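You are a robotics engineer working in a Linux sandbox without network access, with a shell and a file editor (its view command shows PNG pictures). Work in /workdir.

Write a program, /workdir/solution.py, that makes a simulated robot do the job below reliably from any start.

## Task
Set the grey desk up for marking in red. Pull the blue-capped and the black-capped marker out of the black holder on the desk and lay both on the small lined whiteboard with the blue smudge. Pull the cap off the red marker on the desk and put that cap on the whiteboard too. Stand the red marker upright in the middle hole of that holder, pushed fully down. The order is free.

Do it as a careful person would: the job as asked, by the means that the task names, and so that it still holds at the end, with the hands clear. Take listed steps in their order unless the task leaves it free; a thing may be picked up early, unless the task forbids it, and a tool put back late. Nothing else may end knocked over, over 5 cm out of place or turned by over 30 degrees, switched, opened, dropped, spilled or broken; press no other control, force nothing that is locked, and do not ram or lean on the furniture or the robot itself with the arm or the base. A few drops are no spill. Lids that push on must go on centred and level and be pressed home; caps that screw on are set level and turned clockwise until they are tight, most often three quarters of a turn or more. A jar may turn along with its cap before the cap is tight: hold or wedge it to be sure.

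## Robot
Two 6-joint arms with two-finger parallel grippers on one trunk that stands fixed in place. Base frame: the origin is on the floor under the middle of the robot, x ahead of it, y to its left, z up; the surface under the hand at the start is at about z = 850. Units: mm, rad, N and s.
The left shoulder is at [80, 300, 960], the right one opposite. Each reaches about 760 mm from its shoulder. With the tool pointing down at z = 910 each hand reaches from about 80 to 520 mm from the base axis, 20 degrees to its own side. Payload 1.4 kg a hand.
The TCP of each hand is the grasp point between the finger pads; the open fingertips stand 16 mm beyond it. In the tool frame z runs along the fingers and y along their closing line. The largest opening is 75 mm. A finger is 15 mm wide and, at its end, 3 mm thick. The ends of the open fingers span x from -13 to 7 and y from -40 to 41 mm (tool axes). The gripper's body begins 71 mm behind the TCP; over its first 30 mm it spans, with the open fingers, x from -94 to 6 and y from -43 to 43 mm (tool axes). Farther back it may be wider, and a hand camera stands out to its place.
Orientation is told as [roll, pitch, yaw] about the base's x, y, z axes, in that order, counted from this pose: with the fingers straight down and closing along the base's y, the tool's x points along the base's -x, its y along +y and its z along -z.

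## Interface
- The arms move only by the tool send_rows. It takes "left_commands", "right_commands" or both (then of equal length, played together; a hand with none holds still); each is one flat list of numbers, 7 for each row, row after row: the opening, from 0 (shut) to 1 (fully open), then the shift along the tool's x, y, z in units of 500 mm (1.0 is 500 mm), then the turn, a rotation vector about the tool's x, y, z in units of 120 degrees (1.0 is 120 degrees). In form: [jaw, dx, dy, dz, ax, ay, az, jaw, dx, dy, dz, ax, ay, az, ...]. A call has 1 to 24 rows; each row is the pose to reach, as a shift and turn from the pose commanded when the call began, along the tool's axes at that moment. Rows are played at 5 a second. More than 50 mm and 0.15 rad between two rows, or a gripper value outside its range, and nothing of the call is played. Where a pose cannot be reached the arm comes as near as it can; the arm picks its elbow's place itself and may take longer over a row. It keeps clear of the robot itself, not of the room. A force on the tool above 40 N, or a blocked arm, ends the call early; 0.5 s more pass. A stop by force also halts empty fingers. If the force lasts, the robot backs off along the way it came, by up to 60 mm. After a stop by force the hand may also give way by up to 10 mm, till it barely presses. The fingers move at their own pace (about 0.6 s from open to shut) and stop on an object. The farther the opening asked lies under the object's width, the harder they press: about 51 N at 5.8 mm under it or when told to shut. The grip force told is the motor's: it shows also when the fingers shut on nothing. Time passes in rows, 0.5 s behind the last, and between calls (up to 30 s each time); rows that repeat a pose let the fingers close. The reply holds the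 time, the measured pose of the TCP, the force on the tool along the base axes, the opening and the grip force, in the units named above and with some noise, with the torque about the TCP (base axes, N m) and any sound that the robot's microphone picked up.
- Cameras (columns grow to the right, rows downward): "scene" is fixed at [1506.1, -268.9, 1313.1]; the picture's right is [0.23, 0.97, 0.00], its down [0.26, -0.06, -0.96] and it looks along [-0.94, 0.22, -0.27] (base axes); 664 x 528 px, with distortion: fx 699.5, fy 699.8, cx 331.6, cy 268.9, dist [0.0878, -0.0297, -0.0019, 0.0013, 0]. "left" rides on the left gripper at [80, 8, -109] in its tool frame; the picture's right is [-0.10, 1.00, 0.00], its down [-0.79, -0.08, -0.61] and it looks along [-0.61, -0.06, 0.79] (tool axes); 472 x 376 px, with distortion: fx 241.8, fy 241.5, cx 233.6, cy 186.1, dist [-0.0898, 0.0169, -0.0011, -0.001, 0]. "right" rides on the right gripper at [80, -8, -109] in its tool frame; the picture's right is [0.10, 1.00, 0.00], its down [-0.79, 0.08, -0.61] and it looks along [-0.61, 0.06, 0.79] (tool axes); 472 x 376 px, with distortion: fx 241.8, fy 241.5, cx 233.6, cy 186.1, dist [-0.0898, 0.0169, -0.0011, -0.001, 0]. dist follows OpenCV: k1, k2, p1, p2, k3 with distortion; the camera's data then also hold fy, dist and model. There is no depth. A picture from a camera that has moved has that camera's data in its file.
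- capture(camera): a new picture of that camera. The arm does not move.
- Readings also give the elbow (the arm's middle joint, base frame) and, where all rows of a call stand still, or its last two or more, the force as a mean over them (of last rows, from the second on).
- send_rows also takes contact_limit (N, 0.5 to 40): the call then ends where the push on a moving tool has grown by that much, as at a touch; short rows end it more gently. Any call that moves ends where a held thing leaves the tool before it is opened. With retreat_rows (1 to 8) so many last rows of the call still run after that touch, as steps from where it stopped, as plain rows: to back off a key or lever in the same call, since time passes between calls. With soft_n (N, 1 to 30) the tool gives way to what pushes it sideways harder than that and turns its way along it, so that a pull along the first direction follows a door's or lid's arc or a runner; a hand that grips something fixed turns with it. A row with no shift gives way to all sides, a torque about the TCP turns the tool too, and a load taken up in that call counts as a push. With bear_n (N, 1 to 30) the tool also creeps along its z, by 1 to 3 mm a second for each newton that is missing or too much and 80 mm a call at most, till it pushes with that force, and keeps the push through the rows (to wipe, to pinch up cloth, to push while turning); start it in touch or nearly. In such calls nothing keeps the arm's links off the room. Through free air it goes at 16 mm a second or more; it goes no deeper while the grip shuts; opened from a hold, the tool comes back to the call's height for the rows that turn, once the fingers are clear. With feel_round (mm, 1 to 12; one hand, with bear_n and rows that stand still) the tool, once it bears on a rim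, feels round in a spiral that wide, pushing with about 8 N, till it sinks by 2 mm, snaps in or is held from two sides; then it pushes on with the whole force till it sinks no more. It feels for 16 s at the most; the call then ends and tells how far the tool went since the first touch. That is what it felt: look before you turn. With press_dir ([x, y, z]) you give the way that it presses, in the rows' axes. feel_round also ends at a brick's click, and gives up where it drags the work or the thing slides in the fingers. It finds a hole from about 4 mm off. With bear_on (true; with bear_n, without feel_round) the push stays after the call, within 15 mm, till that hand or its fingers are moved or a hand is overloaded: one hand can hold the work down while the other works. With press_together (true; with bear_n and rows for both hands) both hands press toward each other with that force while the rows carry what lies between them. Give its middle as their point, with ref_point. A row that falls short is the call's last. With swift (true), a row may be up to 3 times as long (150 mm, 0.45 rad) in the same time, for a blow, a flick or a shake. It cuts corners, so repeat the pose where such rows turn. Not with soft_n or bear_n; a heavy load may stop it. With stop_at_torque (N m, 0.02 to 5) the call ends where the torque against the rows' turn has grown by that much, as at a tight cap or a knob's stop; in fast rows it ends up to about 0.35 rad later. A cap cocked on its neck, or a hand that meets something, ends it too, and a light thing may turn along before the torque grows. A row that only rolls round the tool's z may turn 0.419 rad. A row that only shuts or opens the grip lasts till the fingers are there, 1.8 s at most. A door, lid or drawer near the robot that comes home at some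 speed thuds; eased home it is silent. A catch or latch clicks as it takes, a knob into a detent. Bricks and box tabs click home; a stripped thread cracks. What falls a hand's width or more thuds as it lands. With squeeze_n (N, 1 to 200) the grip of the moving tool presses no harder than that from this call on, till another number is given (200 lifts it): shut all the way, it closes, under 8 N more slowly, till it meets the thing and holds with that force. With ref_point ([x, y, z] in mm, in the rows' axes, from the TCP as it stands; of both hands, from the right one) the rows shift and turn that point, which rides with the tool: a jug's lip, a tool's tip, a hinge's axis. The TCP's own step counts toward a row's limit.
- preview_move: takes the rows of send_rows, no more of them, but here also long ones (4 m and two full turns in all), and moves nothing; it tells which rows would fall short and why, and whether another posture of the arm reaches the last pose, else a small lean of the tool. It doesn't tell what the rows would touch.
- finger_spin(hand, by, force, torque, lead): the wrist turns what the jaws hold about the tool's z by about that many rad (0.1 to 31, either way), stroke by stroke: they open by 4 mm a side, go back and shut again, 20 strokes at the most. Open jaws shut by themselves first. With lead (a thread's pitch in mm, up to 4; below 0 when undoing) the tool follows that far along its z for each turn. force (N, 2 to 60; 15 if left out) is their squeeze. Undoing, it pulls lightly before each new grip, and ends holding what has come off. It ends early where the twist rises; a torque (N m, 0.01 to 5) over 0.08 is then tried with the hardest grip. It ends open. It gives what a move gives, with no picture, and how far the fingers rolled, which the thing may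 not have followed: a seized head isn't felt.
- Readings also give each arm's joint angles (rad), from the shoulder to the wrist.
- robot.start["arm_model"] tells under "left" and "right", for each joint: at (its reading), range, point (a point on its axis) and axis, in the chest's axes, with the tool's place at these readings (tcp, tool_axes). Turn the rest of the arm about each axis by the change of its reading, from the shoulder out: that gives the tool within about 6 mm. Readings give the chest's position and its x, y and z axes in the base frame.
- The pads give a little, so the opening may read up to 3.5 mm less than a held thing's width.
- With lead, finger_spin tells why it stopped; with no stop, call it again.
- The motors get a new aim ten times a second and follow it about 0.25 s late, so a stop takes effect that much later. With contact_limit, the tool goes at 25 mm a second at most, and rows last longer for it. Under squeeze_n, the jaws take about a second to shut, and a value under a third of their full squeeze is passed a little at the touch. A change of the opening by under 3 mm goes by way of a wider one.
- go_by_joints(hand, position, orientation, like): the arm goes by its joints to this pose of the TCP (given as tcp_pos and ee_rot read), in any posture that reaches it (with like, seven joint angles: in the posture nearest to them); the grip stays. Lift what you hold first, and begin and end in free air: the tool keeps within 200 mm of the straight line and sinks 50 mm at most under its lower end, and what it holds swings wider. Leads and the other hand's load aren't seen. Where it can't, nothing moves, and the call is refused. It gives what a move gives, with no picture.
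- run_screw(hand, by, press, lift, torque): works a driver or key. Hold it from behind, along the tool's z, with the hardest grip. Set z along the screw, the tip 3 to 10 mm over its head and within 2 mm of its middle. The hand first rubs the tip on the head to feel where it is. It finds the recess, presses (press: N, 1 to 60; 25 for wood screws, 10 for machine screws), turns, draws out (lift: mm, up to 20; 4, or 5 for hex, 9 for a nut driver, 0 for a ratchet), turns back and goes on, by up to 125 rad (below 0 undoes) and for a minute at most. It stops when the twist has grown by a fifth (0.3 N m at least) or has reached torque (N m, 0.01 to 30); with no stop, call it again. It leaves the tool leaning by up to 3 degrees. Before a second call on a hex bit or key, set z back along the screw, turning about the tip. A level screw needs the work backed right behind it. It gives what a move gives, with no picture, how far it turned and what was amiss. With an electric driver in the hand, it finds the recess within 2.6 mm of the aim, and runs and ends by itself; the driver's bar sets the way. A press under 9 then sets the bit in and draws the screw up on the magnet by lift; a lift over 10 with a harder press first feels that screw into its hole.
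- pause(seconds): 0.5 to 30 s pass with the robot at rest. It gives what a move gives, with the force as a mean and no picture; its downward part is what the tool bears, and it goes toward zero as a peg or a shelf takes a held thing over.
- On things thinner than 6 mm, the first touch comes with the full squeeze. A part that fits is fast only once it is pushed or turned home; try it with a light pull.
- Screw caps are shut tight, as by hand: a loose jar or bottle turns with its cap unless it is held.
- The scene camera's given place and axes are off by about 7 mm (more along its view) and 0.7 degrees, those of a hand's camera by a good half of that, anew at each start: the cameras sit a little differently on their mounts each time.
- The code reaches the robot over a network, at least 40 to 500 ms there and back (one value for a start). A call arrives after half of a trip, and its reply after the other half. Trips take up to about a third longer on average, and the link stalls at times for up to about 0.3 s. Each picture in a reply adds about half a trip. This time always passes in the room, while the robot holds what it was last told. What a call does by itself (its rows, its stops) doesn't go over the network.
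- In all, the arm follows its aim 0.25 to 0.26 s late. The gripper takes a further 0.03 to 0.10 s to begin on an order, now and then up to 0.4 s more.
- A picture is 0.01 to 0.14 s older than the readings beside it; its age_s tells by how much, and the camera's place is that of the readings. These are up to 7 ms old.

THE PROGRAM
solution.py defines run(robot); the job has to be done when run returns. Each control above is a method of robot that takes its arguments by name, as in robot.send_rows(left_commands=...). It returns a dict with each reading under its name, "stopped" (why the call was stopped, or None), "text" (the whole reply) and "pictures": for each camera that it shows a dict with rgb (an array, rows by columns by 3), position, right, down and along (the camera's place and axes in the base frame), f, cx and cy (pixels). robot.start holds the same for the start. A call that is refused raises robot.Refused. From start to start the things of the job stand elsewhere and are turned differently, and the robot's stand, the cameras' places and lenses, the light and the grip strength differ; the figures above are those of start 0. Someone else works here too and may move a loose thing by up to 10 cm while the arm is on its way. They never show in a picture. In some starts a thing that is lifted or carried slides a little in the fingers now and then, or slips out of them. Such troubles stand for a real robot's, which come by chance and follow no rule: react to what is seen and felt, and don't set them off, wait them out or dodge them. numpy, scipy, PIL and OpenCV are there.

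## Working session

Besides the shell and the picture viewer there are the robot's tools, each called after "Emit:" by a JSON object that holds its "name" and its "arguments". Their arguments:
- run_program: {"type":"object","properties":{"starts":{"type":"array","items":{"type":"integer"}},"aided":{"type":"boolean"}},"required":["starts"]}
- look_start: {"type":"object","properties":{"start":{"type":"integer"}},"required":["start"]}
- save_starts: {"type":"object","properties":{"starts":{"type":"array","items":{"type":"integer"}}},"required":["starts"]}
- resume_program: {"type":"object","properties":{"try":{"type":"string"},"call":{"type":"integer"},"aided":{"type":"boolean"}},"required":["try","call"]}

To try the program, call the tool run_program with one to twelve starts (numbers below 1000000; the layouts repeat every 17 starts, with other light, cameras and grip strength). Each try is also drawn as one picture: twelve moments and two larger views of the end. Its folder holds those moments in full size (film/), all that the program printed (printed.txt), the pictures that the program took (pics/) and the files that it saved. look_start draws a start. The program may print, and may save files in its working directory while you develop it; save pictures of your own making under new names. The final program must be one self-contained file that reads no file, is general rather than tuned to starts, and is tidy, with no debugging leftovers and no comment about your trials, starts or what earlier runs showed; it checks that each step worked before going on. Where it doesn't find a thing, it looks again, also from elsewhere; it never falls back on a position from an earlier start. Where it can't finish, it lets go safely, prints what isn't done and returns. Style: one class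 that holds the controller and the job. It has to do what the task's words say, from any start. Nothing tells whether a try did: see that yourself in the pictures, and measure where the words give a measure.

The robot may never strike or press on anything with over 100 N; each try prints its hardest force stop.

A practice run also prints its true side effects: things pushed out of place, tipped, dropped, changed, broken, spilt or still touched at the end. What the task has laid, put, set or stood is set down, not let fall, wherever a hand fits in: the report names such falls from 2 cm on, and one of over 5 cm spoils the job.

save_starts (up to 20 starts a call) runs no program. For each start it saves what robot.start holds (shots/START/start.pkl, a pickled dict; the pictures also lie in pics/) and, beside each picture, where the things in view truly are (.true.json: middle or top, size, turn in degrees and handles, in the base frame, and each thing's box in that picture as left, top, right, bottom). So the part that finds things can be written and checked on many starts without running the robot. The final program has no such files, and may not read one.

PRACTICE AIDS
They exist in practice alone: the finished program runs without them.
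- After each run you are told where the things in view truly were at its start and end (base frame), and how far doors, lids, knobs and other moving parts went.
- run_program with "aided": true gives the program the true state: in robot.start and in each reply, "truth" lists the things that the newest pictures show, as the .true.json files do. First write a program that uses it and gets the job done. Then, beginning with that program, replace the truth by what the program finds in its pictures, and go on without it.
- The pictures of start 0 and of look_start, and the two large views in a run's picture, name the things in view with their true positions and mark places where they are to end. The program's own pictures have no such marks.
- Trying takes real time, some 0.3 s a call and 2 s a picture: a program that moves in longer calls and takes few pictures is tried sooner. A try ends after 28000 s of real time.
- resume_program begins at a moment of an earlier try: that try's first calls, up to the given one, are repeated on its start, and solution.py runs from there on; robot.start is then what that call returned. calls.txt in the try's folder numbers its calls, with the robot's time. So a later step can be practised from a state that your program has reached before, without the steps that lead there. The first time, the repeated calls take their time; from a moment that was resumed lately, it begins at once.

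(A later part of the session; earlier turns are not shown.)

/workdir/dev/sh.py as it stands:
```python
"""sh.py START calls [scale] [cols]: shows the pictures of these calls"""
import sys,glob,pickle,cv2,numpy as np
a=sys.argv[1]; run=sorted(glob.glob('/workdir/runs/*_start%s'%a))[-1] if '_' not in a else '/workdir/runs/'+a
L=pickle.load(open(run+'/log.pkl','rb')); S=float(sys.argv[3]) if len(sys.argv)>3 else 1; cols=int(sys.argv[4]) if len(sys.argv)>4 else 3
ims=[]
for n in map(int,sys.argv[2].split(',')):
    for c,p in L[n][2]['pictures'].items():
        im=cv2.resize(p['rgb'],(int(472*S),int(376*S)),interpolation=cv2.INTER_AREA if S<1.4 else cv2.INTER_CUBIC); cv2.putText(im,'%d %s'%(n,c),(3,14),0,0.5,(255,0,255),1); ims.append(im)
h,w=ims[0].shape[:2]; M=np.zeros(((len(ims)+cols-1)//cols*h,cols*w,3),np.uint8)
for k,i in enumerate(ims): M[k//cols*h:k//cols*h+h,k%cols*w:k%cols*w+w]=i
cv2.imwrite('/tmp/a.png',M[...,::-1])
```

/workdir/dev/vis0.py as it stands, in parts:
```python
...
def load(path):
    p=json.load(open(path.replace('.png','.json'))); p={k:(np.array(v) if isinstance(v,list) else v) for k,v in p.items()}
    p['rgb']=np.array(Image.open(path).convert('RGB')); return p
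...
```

```bash
cd /workdir/runs; grep -v "stops so far" 012_start102/printed.txt | cut -c1-150 | awk '/^\[12[6-9]\]|^\[13[0-9]\]/{p=1} /^\[140\]/{p=0} p'; echo; grep -v "stops so far" 012_start99/printed.txt | cut -c1-150 | awk '/^\[17[3-9]\]/{p=1} /^\[190\]/{p=0} p'; cd ../dev; python3 - <<'E'
import pickle
for r,ns in (('012_start102',(131,134,163)),('012_start99',(180,181))):
    L=pickle.load(open('/workdir/runs/%s/log.pkl'%r,'rb'))
    for n in ns:
        o=L[n][2]; print(r,n,{k:o[k] for k in o if k.startswith('left') and 'gap' not in k and 'grip' not in k}, o.get('right_tcp_pos'))
E
python3 sh.py 102 132,133,160,161 1 2
```

```text
[126] grip red 0.96 0.62 [ 6.51  0.33 15.17] [-0.98  0.   -0.21] was [ 6.7  -0.   14.86] [-0.98 -0.   -0.19]
[127] holder 0.95 [0.64] [603.13 -88.26 912.24] 0.48
[128] travel left [440. 300. 980.] err [-0.9  2.7  2. ] route 0 34.95 146.49
        T red marker [609.0, -93.0, 1016.0] yaw -102.0 tilt 4
[129] travel right [ 590.74  -93.46 1032.6 ] err [ 4.76  0.76 10.9 ] route 113 43.11 15.29
[131] travel left [ 548.81   14.11 1015.41] err [ 1.29 -2.21  3.89] route 6 97.71 37.72
[132] holder 0.94 [0.63] [602.16 -88.02 911.53] 0.39
[133] holder 0.46 [0.06] [ 639.72 -122.6   918.73] -3.91
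Could not stand red in the middle hole: the left hand does not see the holder.
   !! [134] stopped in row 4 (left hand): the force on the tool passed its limit at 40 N (the readings are from after the stop); the commanded pose is
        T black marker [600.0, -120.0, 948.0] yaw -54.0 tilt 1
        T red marker [609.0, -93.0, 1018.0] yaw -102.0 tilt 4
Could not back off: a move ended early (stopped in row 4 (left hand): the force on the tool passed its limit at 40 N (the readings are from after the 
        T red marker [609.0, -93.0, 1064.0] yaw -102.0 tilt 3
[135] steer right [ 596.5  -93.7 1085.4] err [-1.3 -0.3  6.6] 0.02
[135] ===== stand red in the middle hole
[136] grip red 0.92 0.58 [ 6.6 -0.1 15.7] [-0.97 -0.   -0.23] was [ 6.51  0.   15.17] [-0.98  0.   -0.21]
[137] holder 0.94 [0.64] [602.32 -88.06 911.6 ] 0.42
[138] travel left [440. 300. 980.] err [0.4 0.9 9.9] route 6 97.49 58.91
        T red marker [600.0, -94.0, 1008.0] yaw -101.0 tilt 6
[139] travel right [ 589.42  -92.96 1032.97] err [-0.62 -0.84  3.53] route 138 97.00 16.04

[173] close_in blue 1.00 0.70 [666.72 -36.23 935.65] [ 0. -0.  1.] skew [ 2.74  1.63 -0.12]
[174] steer left [664.97 -31.6  951.09] err [2.03 1.   2.01] 0.00
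[175] close_in blue 0.99 0.58 [671.26 -33.05 934.08] [ 0.04 -0.01  1.  ] skew [ 2.76 -0.31 -5.36]
[176] steer left [670.05 -28.54 949.61] err [ -1.25  -0.66 -22.51] 0.00
[177] steer left [670.05 -28.54 949.61] err [-0.15  0.04 13.29] 0.02
[178] steer left [670.05 -28.54 949.61] err [-0.15  0.34  6.99] 0.00
        T blue marker [643.0, -45.0, 948.0] yaw -93.0 tilt 1
        T black marker [645.0, -121.0, 948.0] yaw -46.0 tilt 0
        T red marker [647.0, -82.0, 948.0] yaw -106.0 tilt 2
        T desk marker holder [643.0, -71.0, 881.0] yaw -86.0 tilt 0
        T blue marker [636.0, -43.0, 1011.0] yaw -94.0 tilt 1
        T black marker [647.0, -122.0, 948.0] yaw -48.0 tilt 0
        T desk marker holder [646.0, -72.0, 881.0] yaw -88.0 tilt 0
[180] steer left [ 672.9  -27.4 1009.3] err [ -7.8   2.1 -17. ] 6.60
   !! [181] stopped in row 5 (left hand): the arm was blocked; the commanded pose is now the measured one
        T blue marker [582.0, 23.0, 952.0] yaw -93.0 tilt 7
Could not lay blue on the whiteboard: a move ended early (stopped in row 5 (left hand): the arm was blocked; the commanded pose is now the measured on
        T blue marker [627.0, 12.0, 1004.0] yaw -93.0 tilt 6
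[182] steer left [ 648.6   30.9 1051. ] err [  2.9  -0.5 -32.2] 0.01
[182] ===== lay blue on the whiteboard
        T blue marker [629.0, 11.0, 1009.0] yaw -93.0 tilt 5
[183] board 1.00 0.99 [557.68 249.31 849.14] -87.10
[184] grip blue 0.81 0.33 [17.49 -0.09  8.07] [-1.    0.   -0.05] was [14.94  0.    6.31] [-1.   -0.   -0.09]
        T blue marker [553.0, 220.0, 904.0] yaw -105.0 tilt 89
[185] travel left [551.3  203.21 903.44] err [-0.7  -0.21 -1.54] route 51 30.62 33.73
[186] board 0.99 0.94 [557.65 249.34 849.14] -87.10
[187] grip blue 0.98 0.43 [17.64  0.09  9.49] [-1.    0.   -0.07] was [17.49 -0.    8.07] [-1.    0.   -0.05]
        T blue marker [554.0, 220.0, 891.0] yaw 16.0 tilt 91
[188] steer left [550.65 203.03 883.34] err [0.75 0.27 4.16] 0.00
        T blue marker [553.0, 220.0, 884.0] yaw 35.0 tilt 91
[189] steer left [551.4 203.3 883.5] err [-0.9 -0.2 -2.6] 0.02
        T blue marker [552.0, 221.0, 879.0] yaw 45.0 tilt 91
012_start102 131 {'left_tcp_pos': [550.1, 11.9, 1019.3], 'left_ee_rot': [0.019, -0.762, -1.154], 'left_wrist_force': [-9.7, 4.6, -3.8], 'left_ft_torque': [-0.04, -0.08, 0.03], 'left_joint angles': [0.44, 0.916, 0.0, 0.452, 1.138, 1.117, -0.555], 'left_elbow': [267.5, 203.8, 1121.0], "left joints allow a turn about the tool's z of": [1.396, -0.175]} [595.3, -92.5, 1043.3]
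012_start102 134 {'left_tcp_pos': [533.9, 38.6, 1004.8], 'left_ee_rot': [-0.082, -0.678, -1.086], 'left_wrist_force': [5.8, -1.8, 2.6], 'left_ft_torque': [0.06, 0.02, 0.04], 'left_joint angles': [0.403, 0.894, 0.0, 0.504, 1.234, 1.096, -0.585], 'left_elbow': [267.7, 211.1, 1124.2], "left joints allow a turn about the tool's z of": [1.396, -0.175]} [596.5, -93.7, 1045.4]
012_start102 163 {'left_tcp_pos': [538.5, 51.6, 1028.1], 'left_ee_rot': [-0.033, -0.717, -1.122], 'left_wrist_force': [-13.0, 4.7, -12.4], 'left_ft_torque': [0.0, -0.06, 0.01], 'left_joint angles': [0.375, 0.866, 0.0, 0.475, 1.255, 1.08, -0.62], 'left_elbow': [267.5, 217.8, 1129.1]} [585.8, -80.3, 977.0]
012_start99 180 {'left_tcp_pos': [665.1, -25.3, 992.3], 'left_ee_rot': [-0.218, -1.398, -1.077], 'left_wrist_force': [2.2, -0.9, -1.4], 'left_ft_torque': [0.04, 0.09, -0.04], 'left_joint angles': [0.298, 1.292, 0.0, 0.305, 0.279, 0.593, -0.218], 'left_elbow': [322.4, 218.0, 1034.5], "left joints allow a turn about the tool's z of": [1.745, 0.0]} [439.1, -300.9, 978.1]
012_start99 181 {'left_tcp_pos': [648.6, 30.9, 1011.0], 'left_ee_rot': [-0.056, -1.412, -1.232], 'left_wrist_force': [-16.8, 3.1, -3.0], 'left_ft_torque': [-0.01, -0.09, 0.01], 'left_joint angles': [0.213, 0.955, 0.0, 0.888, 0.052, 0.518, -0.274], 'left_elbow': [289.1, 249.4, 1112.7], "left joints allow a turn about the tool's z of": [1.745, -0.873]} [439.0, -300.7, 978.0]
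```

View /tmp/a.png

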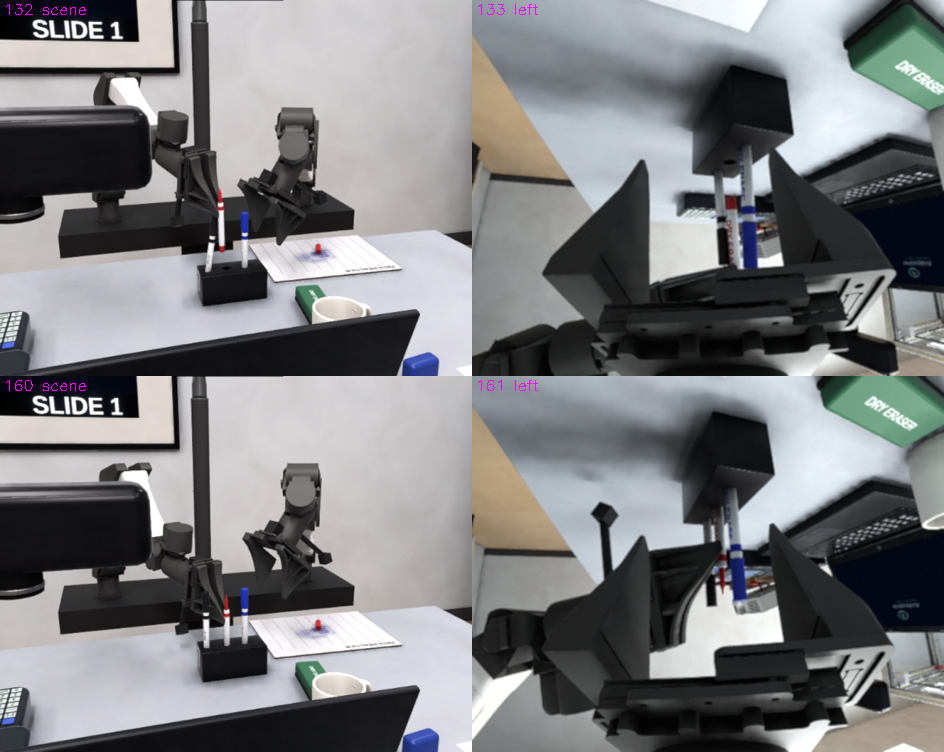

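```bash
cd /workdir/dev; ls; wc -l core.py tail.py; sed -n 1,420p core.py
```

```text
an1.py
an2.py
an3.py
base0.py
base1.py
build.sh
core.py
core_v1.py
draw.py
e1.py
e2.py
e3.py
e4.py
fing.py
kin.py
logs.py
mont.py
off.py
p1.py
p2.py
p3.py
p4.py
p5.py
p6.py
p7.py
p8.py
replay.py
sh.py
t1.py
t10.py
t11.py
t2.py
t3.py
t4.py
t5.py
t6.py
t7.py
t8.py
t9.py
tail.py
v1.py
vis0.py
 1265 core.py
   49 tail.py
 1314 total
"""Sets the desk up for marking in red.

The blue and the black marker go from the holder onto the whiteboard, the red marker's cap is pulled
off and laid beside them, and the red marker is stood in the holder's middle hole. Things are found
by fitting their outlines to the pictures; every grasp and the insertion are steered by sight.
A pose is a pair (origin, axes), the axes as columns. Units: mm, and degrees where not said otherwise.
"""
from functools import partial
from itertools import islice, product
from types import SimpleNamespace

import cv2
import numpy as np
from scipy.spatial.transform import Rotation

UP = np.array([0.0, 0.0, 1.0])
OTHER = {'left': 'right', 'right': 'left'}
DESK = 850.0

# The arms: the joints that move, their dead band (rad) and their stiffness (N mm / rad).
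JOINTS = [0, 1, 3, 4, 5, 6]
DEAD_BAND = np.array([3.0, 11.0, 9.0, 8.0, 3.0, 3.5]) / 1000
STIFFNESS = np.array([80.0, 80.0, 80.0, 20.0, 20.0, 15.0]) * 1000
FULL_GAP = 75.0

# The gripper in the tool frame: a finger's outline and root (y from its inner face), the palm, the rest.
FINGER = np.array([[5.7, 24.4, -55.1], [4.5, 7.8, -11.7], [4.1, 3.1, 16.1], [3.3, 0.7, 16.8],
                   [-8.7, 0.3, 15.0], [-43.4, 1.8, -25.6]])
FINGER_ROOT = np.array([[6.0, 27, -68], [-90, 27, -68], [-90, 2, -68]])
PALM = np.array(list(product((4.0, -43, -90), (-44, 0, 44), (-64, -100))))
WRIST_AND_CAMERA = np.array(list(product((-80.0, -8), (-35, 35), (-140, -190))) +
                            list(product((62.0, 98), (-24, 24), (-92, -128))) + [(35, 0, -110)])

# A marker, along its axis from the tail.
PLUG, BAND, CAP = (0.0, 14.0), (89.0, 96.0), (102.0, 142.0)
BARREL_R, CAP_R, NECK_R = 5.5, 6.5, 3.0
MIDDLE = 71.0

# The holder, about the mouth of its middle hole, and the whiteboard, about the middle of its top.
HOLDER_BOX = np.array([[-29.7, -54.0, -61.7], [29.7, 77.0, -0.2]])
HOLE_PITCH, HOLE_R, HOLE_DEPTH, HOLDER_TOP = 38.5, 7.0, 30.0, DESK + 62
BOARD_HALF, BOARD_TOP = np.array([150.0, 110.0]), DESK + 5


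# ---------------------------------------------------------------- geometry

def unit(v):
    v = np.asarray(v, float)
    return v / np.maximum(np.linalg.norm(v, axis=-1, keepdims=True), 1e-9)


def turn(rotvec):
    return Rotation.from_rotvec(rotvec).as_matrix()


def rotvec_of(matrix):
    return Rotation.from_matrix(matrix).as_rotvec()


def angle_between(a, b):
    return np.degrees(np.arccos(np.clip((unit(a) * unit(b)).sum(-1), -1, 1)))


def direction(bearing, dip=0.0):
    """The unit vector with this bearing about z that dips by `dip` below the level."""
    bearing, dip = np.radians(bearing), np.radians(dip)
    return np.stack(np.broadcast_arrays(np.cos(bearing) * np.cos(dip), np.sin(bearing) * np.cos(dip), -np.sin(dip)), -1)


def bearing_of(v):
    return np.degrees(np.arctan2(v[..., 1], v[..., 0]))


def facing(axis, towards):
    """Axes whose z is `axis` and whose x points as well as it can along `towards`."""
    y = unit(np.cross(axis, towards))
    return np.stack([np.cross(y, axis), y, np.broadcast_to(axis, y.shape)], -1)


def placed(points, origins, frames):
    """A model's points (m, 3) at one pose or at many."""
    return origins[..., None, :] + points @ np.swapaxes(frames, -1, -2)


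def grip_at(along, depth, lean, way=1):
    """The pose in the tool frame of a marker gripped `along` from its middle, `depth` beyond the TCP.

    Its tail is on the camera's side, or with `way` -1 its cap.
    """
    axis = -np.array([np.cos(np.radians(lean)), 0, np.sin(np.radians(lean))])
    return depth * UP - along * axis, facing(way * axis, UP)


def hand_pose(grip, origin, axis, heading):
    """The tool's pose when a thing held at `grip` lies so and the fingers point about along `heading`."""
    axes = facing(axis, heading) @ facing(grip[1][:, 2], UP).T
    return origin - axes @ grip[0], axes


def from_above(axis, roll):
    """The heading of fingers that come down on a lying thing, rolled about its axis."""
    roll = np.radians(roll)[..., None]
    return unit(np.cross(axis, UP)) * np.sin(roll) - UP * np.cos(roll)


def stood_off(pose, back, rise=0.0):
    return pose[0] - back * pose[1][..., 2] + rise * UP, pose[1]


def spine(thing):
    """Points along a marker's or the cap's axis, about its middle."""
    return np.outer(np.linspace(-1, 1, 7), UP) * (np.ptp(CAP) / 2 if thing == 'cap' else MIDDLE)


# ---------------------------------------------------------------- arms

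def make_arm(start, hand):
    model, chest = start['arm_model'][hand], np.array(start['chest position'])
    at, limits, points, spins = (np.array(model[key], float)[JOINTS] for key in ('at', 'range', 'point', 'axis'))
    return SimpleNamespace(at=at, low=limits[:, 0] + 0.01, high=limits[:, 1] - 0.01, points=points + chest,
                           spins=unit(spins), tcp=model['tcp'] + chest, axes=np.array(model['tool_axes']).T)


def forward(arm, joints):
    """The tool's origin, axes and Jacobian at these joint angles (..., 6)."""
    batch = joints.shape[:-1]
    steps = turn((arm.spins * (joints - arm.at)[..., None]).reshape(-1, 3)).reshape(*batch, 6, 3, 3)
    axes, shift, points, spins = np.broadcast_to(np.eye(3), (*batch, 3, 3)), np.zeros((*batch, 3)), [], []
    for i in range(6):
        points.append(axes @ arm.points[i] + shift)
        spins.append(axes @ arm.spins[i])
        axes = axes @ steps[..., i, :, :]
        shift = points[-1] - axes @ arm.points[i]
    origin, points, spins = axes @ arm.tcp + shift, np.stack(points, -2), np.stack(spins, -2)
    columns = np.concatenate([np.cross(spins, origin[..., None, :] - points), spins], -1)
    return origin, axes @ arm.axes, np.swapaxes(columns, -1, -2)


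def inverse(arm, pose, seed=None):
    """The joint angles that come nearest to one tool pose or to many, and by how much they miss."""
    origins, frames = pose[0].reshape(-1, 3), pose[1].reshape(-1, 3, 3)
    joints = np.tile(arm.at if seed is None else seed, (len(origins), 1))
    weights = np.array([1, 1, 1, 200, 200, 200.0])
    for _ in range(40):
        origin, axes, jacobian = forward(arm, joints)
        error = np.c_[origins - origin, rotvec_of(frames @ np.swapaxes(axes, 1, 2))] * weights
        if np.abs(error).max() < 0.02:
            break
        across = np.swapaxes(jacobian, 1, 2) * weights
        step = np.linalg.solve(across @ np.swapaxes(across, 1, 2) + 50 * np.eye(6), across @ error[..., None])[..., 0]
        joints = np.clip(joints + step / np.maximum(2 * np.abs(step).max(1, keepdims=True), 1), arm.low, arm.high)
    return joints.reshape(*pose[0].shape[:-1], 6), np.linalg.norm(error, axis=1).reshape(pose[0].shape[:-1])


# ---------------------------------------------------------------- pictures

def make_view(picture):
    """A picture with its camera, and the maps in which colours (tint) and their edges are looked for."""
    rgb = picture['rgb'].astype(np.float32)
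    grey = rgb.mean(2)
    plain = (grey > 70) & (rgb.max(2) < 250) & (np.ptp(rgb, axis=2) < 0.3 * grey)
    if plain.sum() > 500:
        rgb /= np.median(rgb[plain] / grey[plain][:, None], 0)
    r, g, b = cv2.split(cv2.GaussianBlur(rgb, (0, 0), 0.6))
    grey = (r + g + b) / 3
    light = grey / max(float(np.percentile(grey, 85)), 1.0)
    red = np.clip(((r - np.maximum(g, b) - np.abs(g - b)) / (r + 15) - 0.1) / 0.2, 0, 1)
    blue = np.clip(((b - np.maximum(r, g) - np.abs(r - g)) / (b + 15) - 0.2) / 0.2, 0, 1)
    black = np.clip((0.5 - light) / 0.2, 0, 1) * (1 - np.maximum(red, blue))
    first, _, second = np.linalg.svd([picture['right'], picture['down'], picture['along']])
    eye = np.array(picture['position'], float)
    return SimpleNamespace(
        eye=eye, pivot=eye, axes=first @ second, lens=[float(picture[key]) for key in ('f', 'fy', 'cx', 'cy')],
        dist=[float(k) for k in picture['dist']], free=np.ones(grey.shape, np.uint8), light=light, tilt=0.7,
        rgb=picture['rgb'],  # DBG
        tint={'red': red, 'blue': blue, 'black': black},
        edge={'red': r - (g + b) / 2, 'blue': b - (r + g) / 2, 'black': -grey, 'white': grey,
              'hole': -60 * np.log(grey + 8)})


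def in_frame(view, origin, axes):
    """The same view, told in the frame with this origin and these axes."""
    return SimpleNamespace(**{**vars(view), 'eye': (view.eye - origin) @ axes,
                              'pivot': (view.pivot - origin) @ axes, 'axes': view.axes @ axes})


def pixels(view, points):
    """Where points (..., 3) show in a view."""
    seen = (points - view.eye.astype(points.dtype)) @ view.axes.T.astype(points.dtype)
    depth = np.maximum(seen[..., 2], 1.0)
    x, y = np.clip(seen[..., 0] / depth, -1.6, 1.6), np.clip(seen[..., 1] / depth, -1.6, 1.6)
    (fx, fy, cx, cy), (k1, k2, p1, p2, k3) = view.lens, view.dist
    r2 = x * x + y * y
    gain = 1 + r2 * (k1 + r2 * (k2 + r2 * k3)) + 2 * (p1 * y + p2 * x)
    return np.stack([fx * (x * gain + p2 * r2) + cx, fy * (y * gain + p1 * r2) + cy], -1)


def sample(image, uv):
    return cv2.remap(image, uv.astype(np.float32), None, cv2.INTER_LINEAR, borderMode=cv2.BORDER_REPLICATE)


def masked(view, image):
    """The image with NaN on its border and where the gripper hides it."""
    image = np.where(view.free > 0, image, np.float32(np.nan))
    image[[0, -1]] = image[:, [0, -1]] = np.nan
    return image


def probe(view, image, points, origins, frames):
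    """Samples an image at a model's points, for many poses of the model."""
    return sample(image, pixels(view, placed(np.float32(points), np.float32(origins), np.float32(frames))))


def hide_gripper(view, gap):
    """Marks the pixels that the gripper covers, in a view told in the tool frame."""
    finger = np.vstack([FINGER, FINGER_ROOT]) + [0, gap / 2, 0]
    parts = [finger[corners] * [1, side, 1] for side in (1, -1) for corners in ([1, 2, 3, 4, 5], [0, 1, 5, 6, 7, 8])]
    for part in parts + [PALM]:
        cv2.fillConvexPoly(view.free, cv2.convexHull(np.int32(np.round(pixels(view, part)))), 0)
    view.free[:] = cv2.erode(view.free, np.ones((3, 3), np.uint8))


# ---------------------------------------------------------------- finding things roughly

def search(score, prior, spread, count=30000):
    """The best-scoring pose within `spread` (shift, then turn) of the prior: the best tries are kept and varied."""
    random = np.random.default_rng(0)
    spread = np.asarray(spread, float)
    tries = random.uniform(-1, 1, (count, 6)) * spread
    jitter = np.minimum(spread / 3, [8, 8, 8, 5, 5, 8])
    for shrink in (1, 0.7, 0.5, 0.35, 0.2, 0.1):
        origins = prior[0] + tries[:, :3]
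        frames = Rotation.from_euler('zyx', tries[:, :2:-1], degrees=True).as_matrix() @ prior[1]
        marks = np.concatenate([score(origins[i:i + 20000], frames[i:i + 20000]) for i in range(0, len(tries), 20000)])
        order = np.argsort(-marks * (1 - 0.015 * ((tries / np.maximum(spread, 1e-6)) ** 2).sum(1)))
        kept = tries[order[:int(200 * shrink)]]
        varied = np.repeat(kept, 30, 0) + random.normal(size=(30 * len(kept), 6)) * jitter * shrink
        tries = np.vstack([kept, np.clip(varied, -spread, spread)])
    return (origins[order[0]], frames[order[0]]), float(marks[order[0]])


def marker_score(view, colour, parts):
    """Scores poses (0 to 1) by how well a marker's stripes show there. Parts: plug, barrel, neck, cap."""
    def spots(lengths, across=(0,), near=4.5):
        return [[near, y, length] for length in lengths for y in across]

    patches = {
        'plug': [(spots((3, 7, 11), (-2, 2)), 'ink', 1.5), (spots((18, 22)), 'white', 1),
                 (spots((4, 10), (-10, 10), 0) + spots([-8], near=0), 'ground', 1)],
        'barrel': [(spots((45, 58, 71, 84), (-2.5, 2.5)), 'white', 1.5), (spots([92.5], (-2, 2)), 'ink', 1.3),
                   (spots([99], (-2, 2)), 'white', 1)],
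        'neck': [(spots((110, 116, 122), near=2), 'ink', 1),
                 (spots((112, 120), (-6, 6), 0) + spots([138], (-2, 2)), 'ground', 1)],
        'cap': [(spots((106, 116, 127, 138), (-3.5, 3.5)), 'ink', 2), (spots((110, 134), (-11.5, 11.5), 0), 'ground', 1),
                (spots([151], near=0), 'ground', 0.5)]}
    groups = [group for part in parts for group in patches[part]]
    if 'barrel' not in parts:
        groups.append((spots((93, 88), near=0), 'ground', 0.7))
    middle = middle_of(parts) * UP
    points = np.array([spot for group in groups for spot in group[0]]) - middle
    anchors = np.array([np.mean(group[0], 0) * UP for group in groups if group[1] == 'ink']) - middle
    image = masked(view, view.tint[colour])

    def score(origins, frames):
        marks = np.zeros(len(origins))
        likely = (probe(view, image, anchors, origins, frames) > 0.3).any(1)
        if likely.any():
            origins = origins[likely]
            values = probe(view, image, points, origins, facing(frames[likely, :, 2], view.eye - origins))
            total = 0
            for (_, kind, weight), part in zip(groups, np.split(values, np.cumsum([len(g[0]) for g in groups]), 1)):
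                part = np.nan_to_num(part, nan=0.35) if kind == 'ink' else np.nan_to_num(1 - part, nan=0.8)
                floor = 0.5 if (kind, colour) == ('ground', 'black') else 0.05
                total = total + weight * np.log(floor + (1 - floor) * part.mean(1))
            marks[likely] = np.exp(total / sum(group[2] for group in groups))
        return marks
    return score


def middle_of(parts):
    """Where along a marker the origin of its model lies: a cap alone has its own."""
    return MIDDLE if 'barrel' in parts else sum(CAP) / 2


def holder_score(view):
    """Scores poses by how well a dark box on a lighter ground fills the holder's silhouette."""
    middle, half = HOLDER_BOX.mean(0), np.ptp(HOLDER_BOX, axis=0) / 2
    rims = [(*order, a, b) for order in ((0, 1, 2), (1, 2, 0), (2, 0, 1)) for a in (-1, 1) for b in (-1, 1)]
    points = np.zeros((len(rims), 3, 2, 3))
    for spots, (along, first, second, a, b) in zip(points, rims):
        spots[..., along] = half[along] * np.array([[-0.75], [0], [0.75]])
        spots[..., first], spots[..., second] = a * (half[first] + [-3, 3]), b * (half[second] + [-3, 3])
    points = points.reshape(-1, 3) + middle
    image = masked(view, view.light + 0.08)

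    def score(origins, frames):
        inside, outside = np.moveaxis(probe(view, image, points, origins, frames).reshape(-1, len(rims), 3, 2), -1, 0)
        step = np.clip((0.85 - inside) / 0.3, 0, 1) * (0.2 + 0.8 * np.clip((outside / inside - 1.05) / 0.5, 0, 1))
        eye = np.einsum('ni,nij->nj', view.eye - origins, frames) - middle
        outer = np.stack([(a * eye[:, i] > half[i]) != (b * eye[:, j] > half[j]) for _, i, j, a, b in rims], 1)
        return (np.nan_to_num(step, nan=0.4).mean(2) * outer).sum(1) / np.maximum(outer.sum(1), 1)
    return score


def board_score(view):
    """Scores poses by how well a bright rectangle with a blue smudge in its middle shows there."""
    spots = np.vstack([direction(np.arange(0, 360, 45)) * radius for radius in (7, 18, 85)])
    rim = np.array([[*np.roll([side * (BOARD_HALF[k] + off), share * BOARD_HALF[1 - k]], k), 0] for k, side, share, off
                    in product((0, 1), (-1, 1), np.linspace(-0.85, 0.85, 5), (-7, 2, 7))])
    bluish = view.edge['blue'] / (view.edge['white'] + 30) * np.clip((view.light - 0.3) / 0.2, 0, 1)
    bluish, bright = masked(view, cv2.GaussianBlur(bluish, (0, 0), 2)), masked(view, np.log(view.light + 0.15))

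    def score(origins, frames):
        blue = probe(view, bluish, spots, origins, frames)
        around = np.clip(np.nan_to_num(blue[:, 16:]), -0.05, 0.1).mean(1, keepdims=True)
        smudge = np.nan_to_num(np.clip((blue[:, :16] - around) / 0.1, 0, 1), nan=0.4).mean(1)
        light = probe(view, bright, rim, origins, frames).reshape(len(origins), -1, 3)
        step = np.nan_to_num(np.clip((light[..., 0] - light[..., 1:].min(2)) / 0.08, 0, 1), nan=0.3).mean(1)
        return (0.05 + 0.95 * smudge) ** 0.35 * (0.05 + 0.95 * step) ** 0.65
    return score


# ---------------------------------------------------------------- fitting outlines

def stroke(corners, channel, count, swell=1.0):
    """Edge samples (point, tangent, channel, swell) along a polyline that has `channel` high on its left.

    `swell` tells how much blur pushes such an edge outward; 0 marks an edge of either sign.
    """
    corners = np.asarray(corners, float)
    return [(a + (b - a) * (i + 0.5) / count, unit(b - a), channel, swell)
            for a, b in zip(corners, corners[1:]) for i in range(count)]


def finger_outline(_):
    side = FINGER + [0, FULL_GAP / 2, 0]
    return [edge for corners in (side, side[::-1] * [1, -1, 1]) for a, b in zip(corners, corners[1:])
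            for edge in stroke([a, b], 'black', int(np.clip(np.linalg.norm(a - b) / 3, 3, 12)))]


def marker_outline(colour, parts):
    """The outline of these parts of a marker, as a function of the eye's place in the marker's frame."""
    middle = middle_of(parts)

    def outline(eye):
        level = eye[2] + middle

        def sides(low, high, radius, count, channel=colour, swell=3.0):
            return (stroke([[0, radius, low], [0, radius, high]], channel, count, swell) +
                    stroke([[0, -radius, high], [0, -radius, low]], channel, count, swell))

        def rim(at, radius, coloured_above, end=False):
            arc = direction(np.linspace(-40, 40, 6) * (1 if coloured_above else -1)) * radius
            far_side = end and (level < at) == coloured_above
            return stroke(arc * [-1 if far_side else 1, 1, 1] + at * UP, colour, 1)

        edges = []
        if 'plug' in parts:
            edges += sides(PLUG[0] + 2, PLUG[1] - 2, BARREL_R - 0.2, 7)
            edges += rim(PLUG[0], BARREL_R, True, end=True) + rim(PLUG[1], BARREL_R, False)
        if 'barrel' in parts:
            edges += sides(BAND[0] + 1.5, BAND[1] - 1.5, BARREL_R, 4)
            edges += rim(BAND[0], BARREL_R, True) + rim(BAND[1], BARREL_R, False)
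        if 'barrel' in parts and 'plug' not in parts:
            edges += sides(45, BAND[0] - 3, BARREL_R, 6, 'white', 0)
        if 'neck' in parts:
            edges += sides(CAP[0] + 5, CAP[0] + 16, NECK_R, 4)
        if 'cap' in parts:
            alone = 'barrel' not in parts
            edges += sides(CAP[0] + 3, CAP[1] - 3, CAP_R, 8) + rim(CAP[1], CAP_R - 0.5, False, end=True)
            edges += rim(CAP[0], CAP_R if alone or level > CAP[0] else BARREL_R, True, end=alone)
        spin = facing(UP, eye)
        return [(spin @ (point - middle * UP), spin @ tangent, *rest) for point, tangent, *rest in edges]
    return outline


def holder_outline(eye):
    """The holder's silhouette and the rims of its holes."""
    corners = np.array(list(product(*HOLDER_BOX.T)))
    rays = (corners - eye) @ facing(unit(HOLDER_BOX.mean(0) - eye), UP + 1e-3)
    hull = cv2.convexHull(np.float32(rays[:, :2] / np.maximum(rays[:, 2:], 1)), returnPoints=False).ravel()[::-1]
    edges = []
    for a, b in zip(corners[hull], corners[np.roll(hull, -1)]):
        edges += stroke([a + 0.04 * (b - a), b + 0.04 * (a - b)], 'black', int(np.linalg.norm(b - a) / 6))
    for y in (-HOLE_PITCH, 0, HOLE_PITCH):
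        edges += stroke(direction(np.linspace(0, 360, 21)) * HOLE_R + [0, y, 0], 'hole', 1, 0.5)
    return edges


def board_outline(_):
    return stroke(np.c_[[[1, 1], [-1, 1], [-1, -1], [1, -1], [1, 1]] * BOARD_HALF, np.zeros(5)], 'white', 16)


def find_edges(view, outline, pose, reach):
    """Looks across each sample of an outline, `reach` pixels to either side, for the step in the picture."""
    points, tangents, channels, swells = map(np.array, zip(*outline((view.eye - pose[0]) @ pose[1])))
    uv = pixels(view, placed(points, *pose))
    along = unit(pixels(view, placed(points + tangents, *pose)) - uv)
    out = along[:, ::-1] * [-1, 1]
    steps = np.arange(-reach - 1.5, reach + 1.51, 0.5)
    lines = uv[:, None] + out[:, None] * steps[:, None]
    profile = np.zeros(lines.shape[:2])
    for name in set(channels):
        mine = channels == name
        profile[mine] = sum(sample(view.edge[name], lines[mine] + k * along[mine, None]) for k in (-1, 0, 1)) / 3
    drop, steps = profile[:, :-4] - profile[:, 4:], steps[2:-2]
    drop = np.where(swells[:, None] == 0, np.abs(drop), drop)
    peak = (drop[:, 1:-1] >= drop[:, :-2]) & (drop[:, 1:-1] >= drop[:, 2:])
    merit = peak * np.sqrt(np.maximum(drop[:, 1:-1], 0)) * np.exp(-0.7 * (steps[1:-1] / reach) ** 2)
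    best = merit.argmax(1) + 1
    before, top, after = (drop[np.arange(len(points)), best + k] for k in (-1, 0, 1))
    shift = steps[best] + np.clip(0.25 * (after - before) / np.maximum(2 * top - before - after, 1e-3), -0.25, 0.25)
    found = uv + out * shift[:, None]
    clear = np.isfinite(sample(masked(view, view.light), np.stack([uv - 2 * out, uv + 2 * out, found], 1))).all(1)
    strength = np.clip((top - 3) / 25, 0, 1) * (merit.max(1) > 0) * clear
    return SimpleNamespace(points=points, found=found, out=out, strength=strength, clear=clear, swells=swells)


def fit_edges(views, outline, starts, prior, sigma, slack=0.0, reaches=(4, 3, 2.5, 2, 1.5, 1.5)):
    """Refines a pose so that the outline lies on the pictures' edges, from a rough pose in each view.
```

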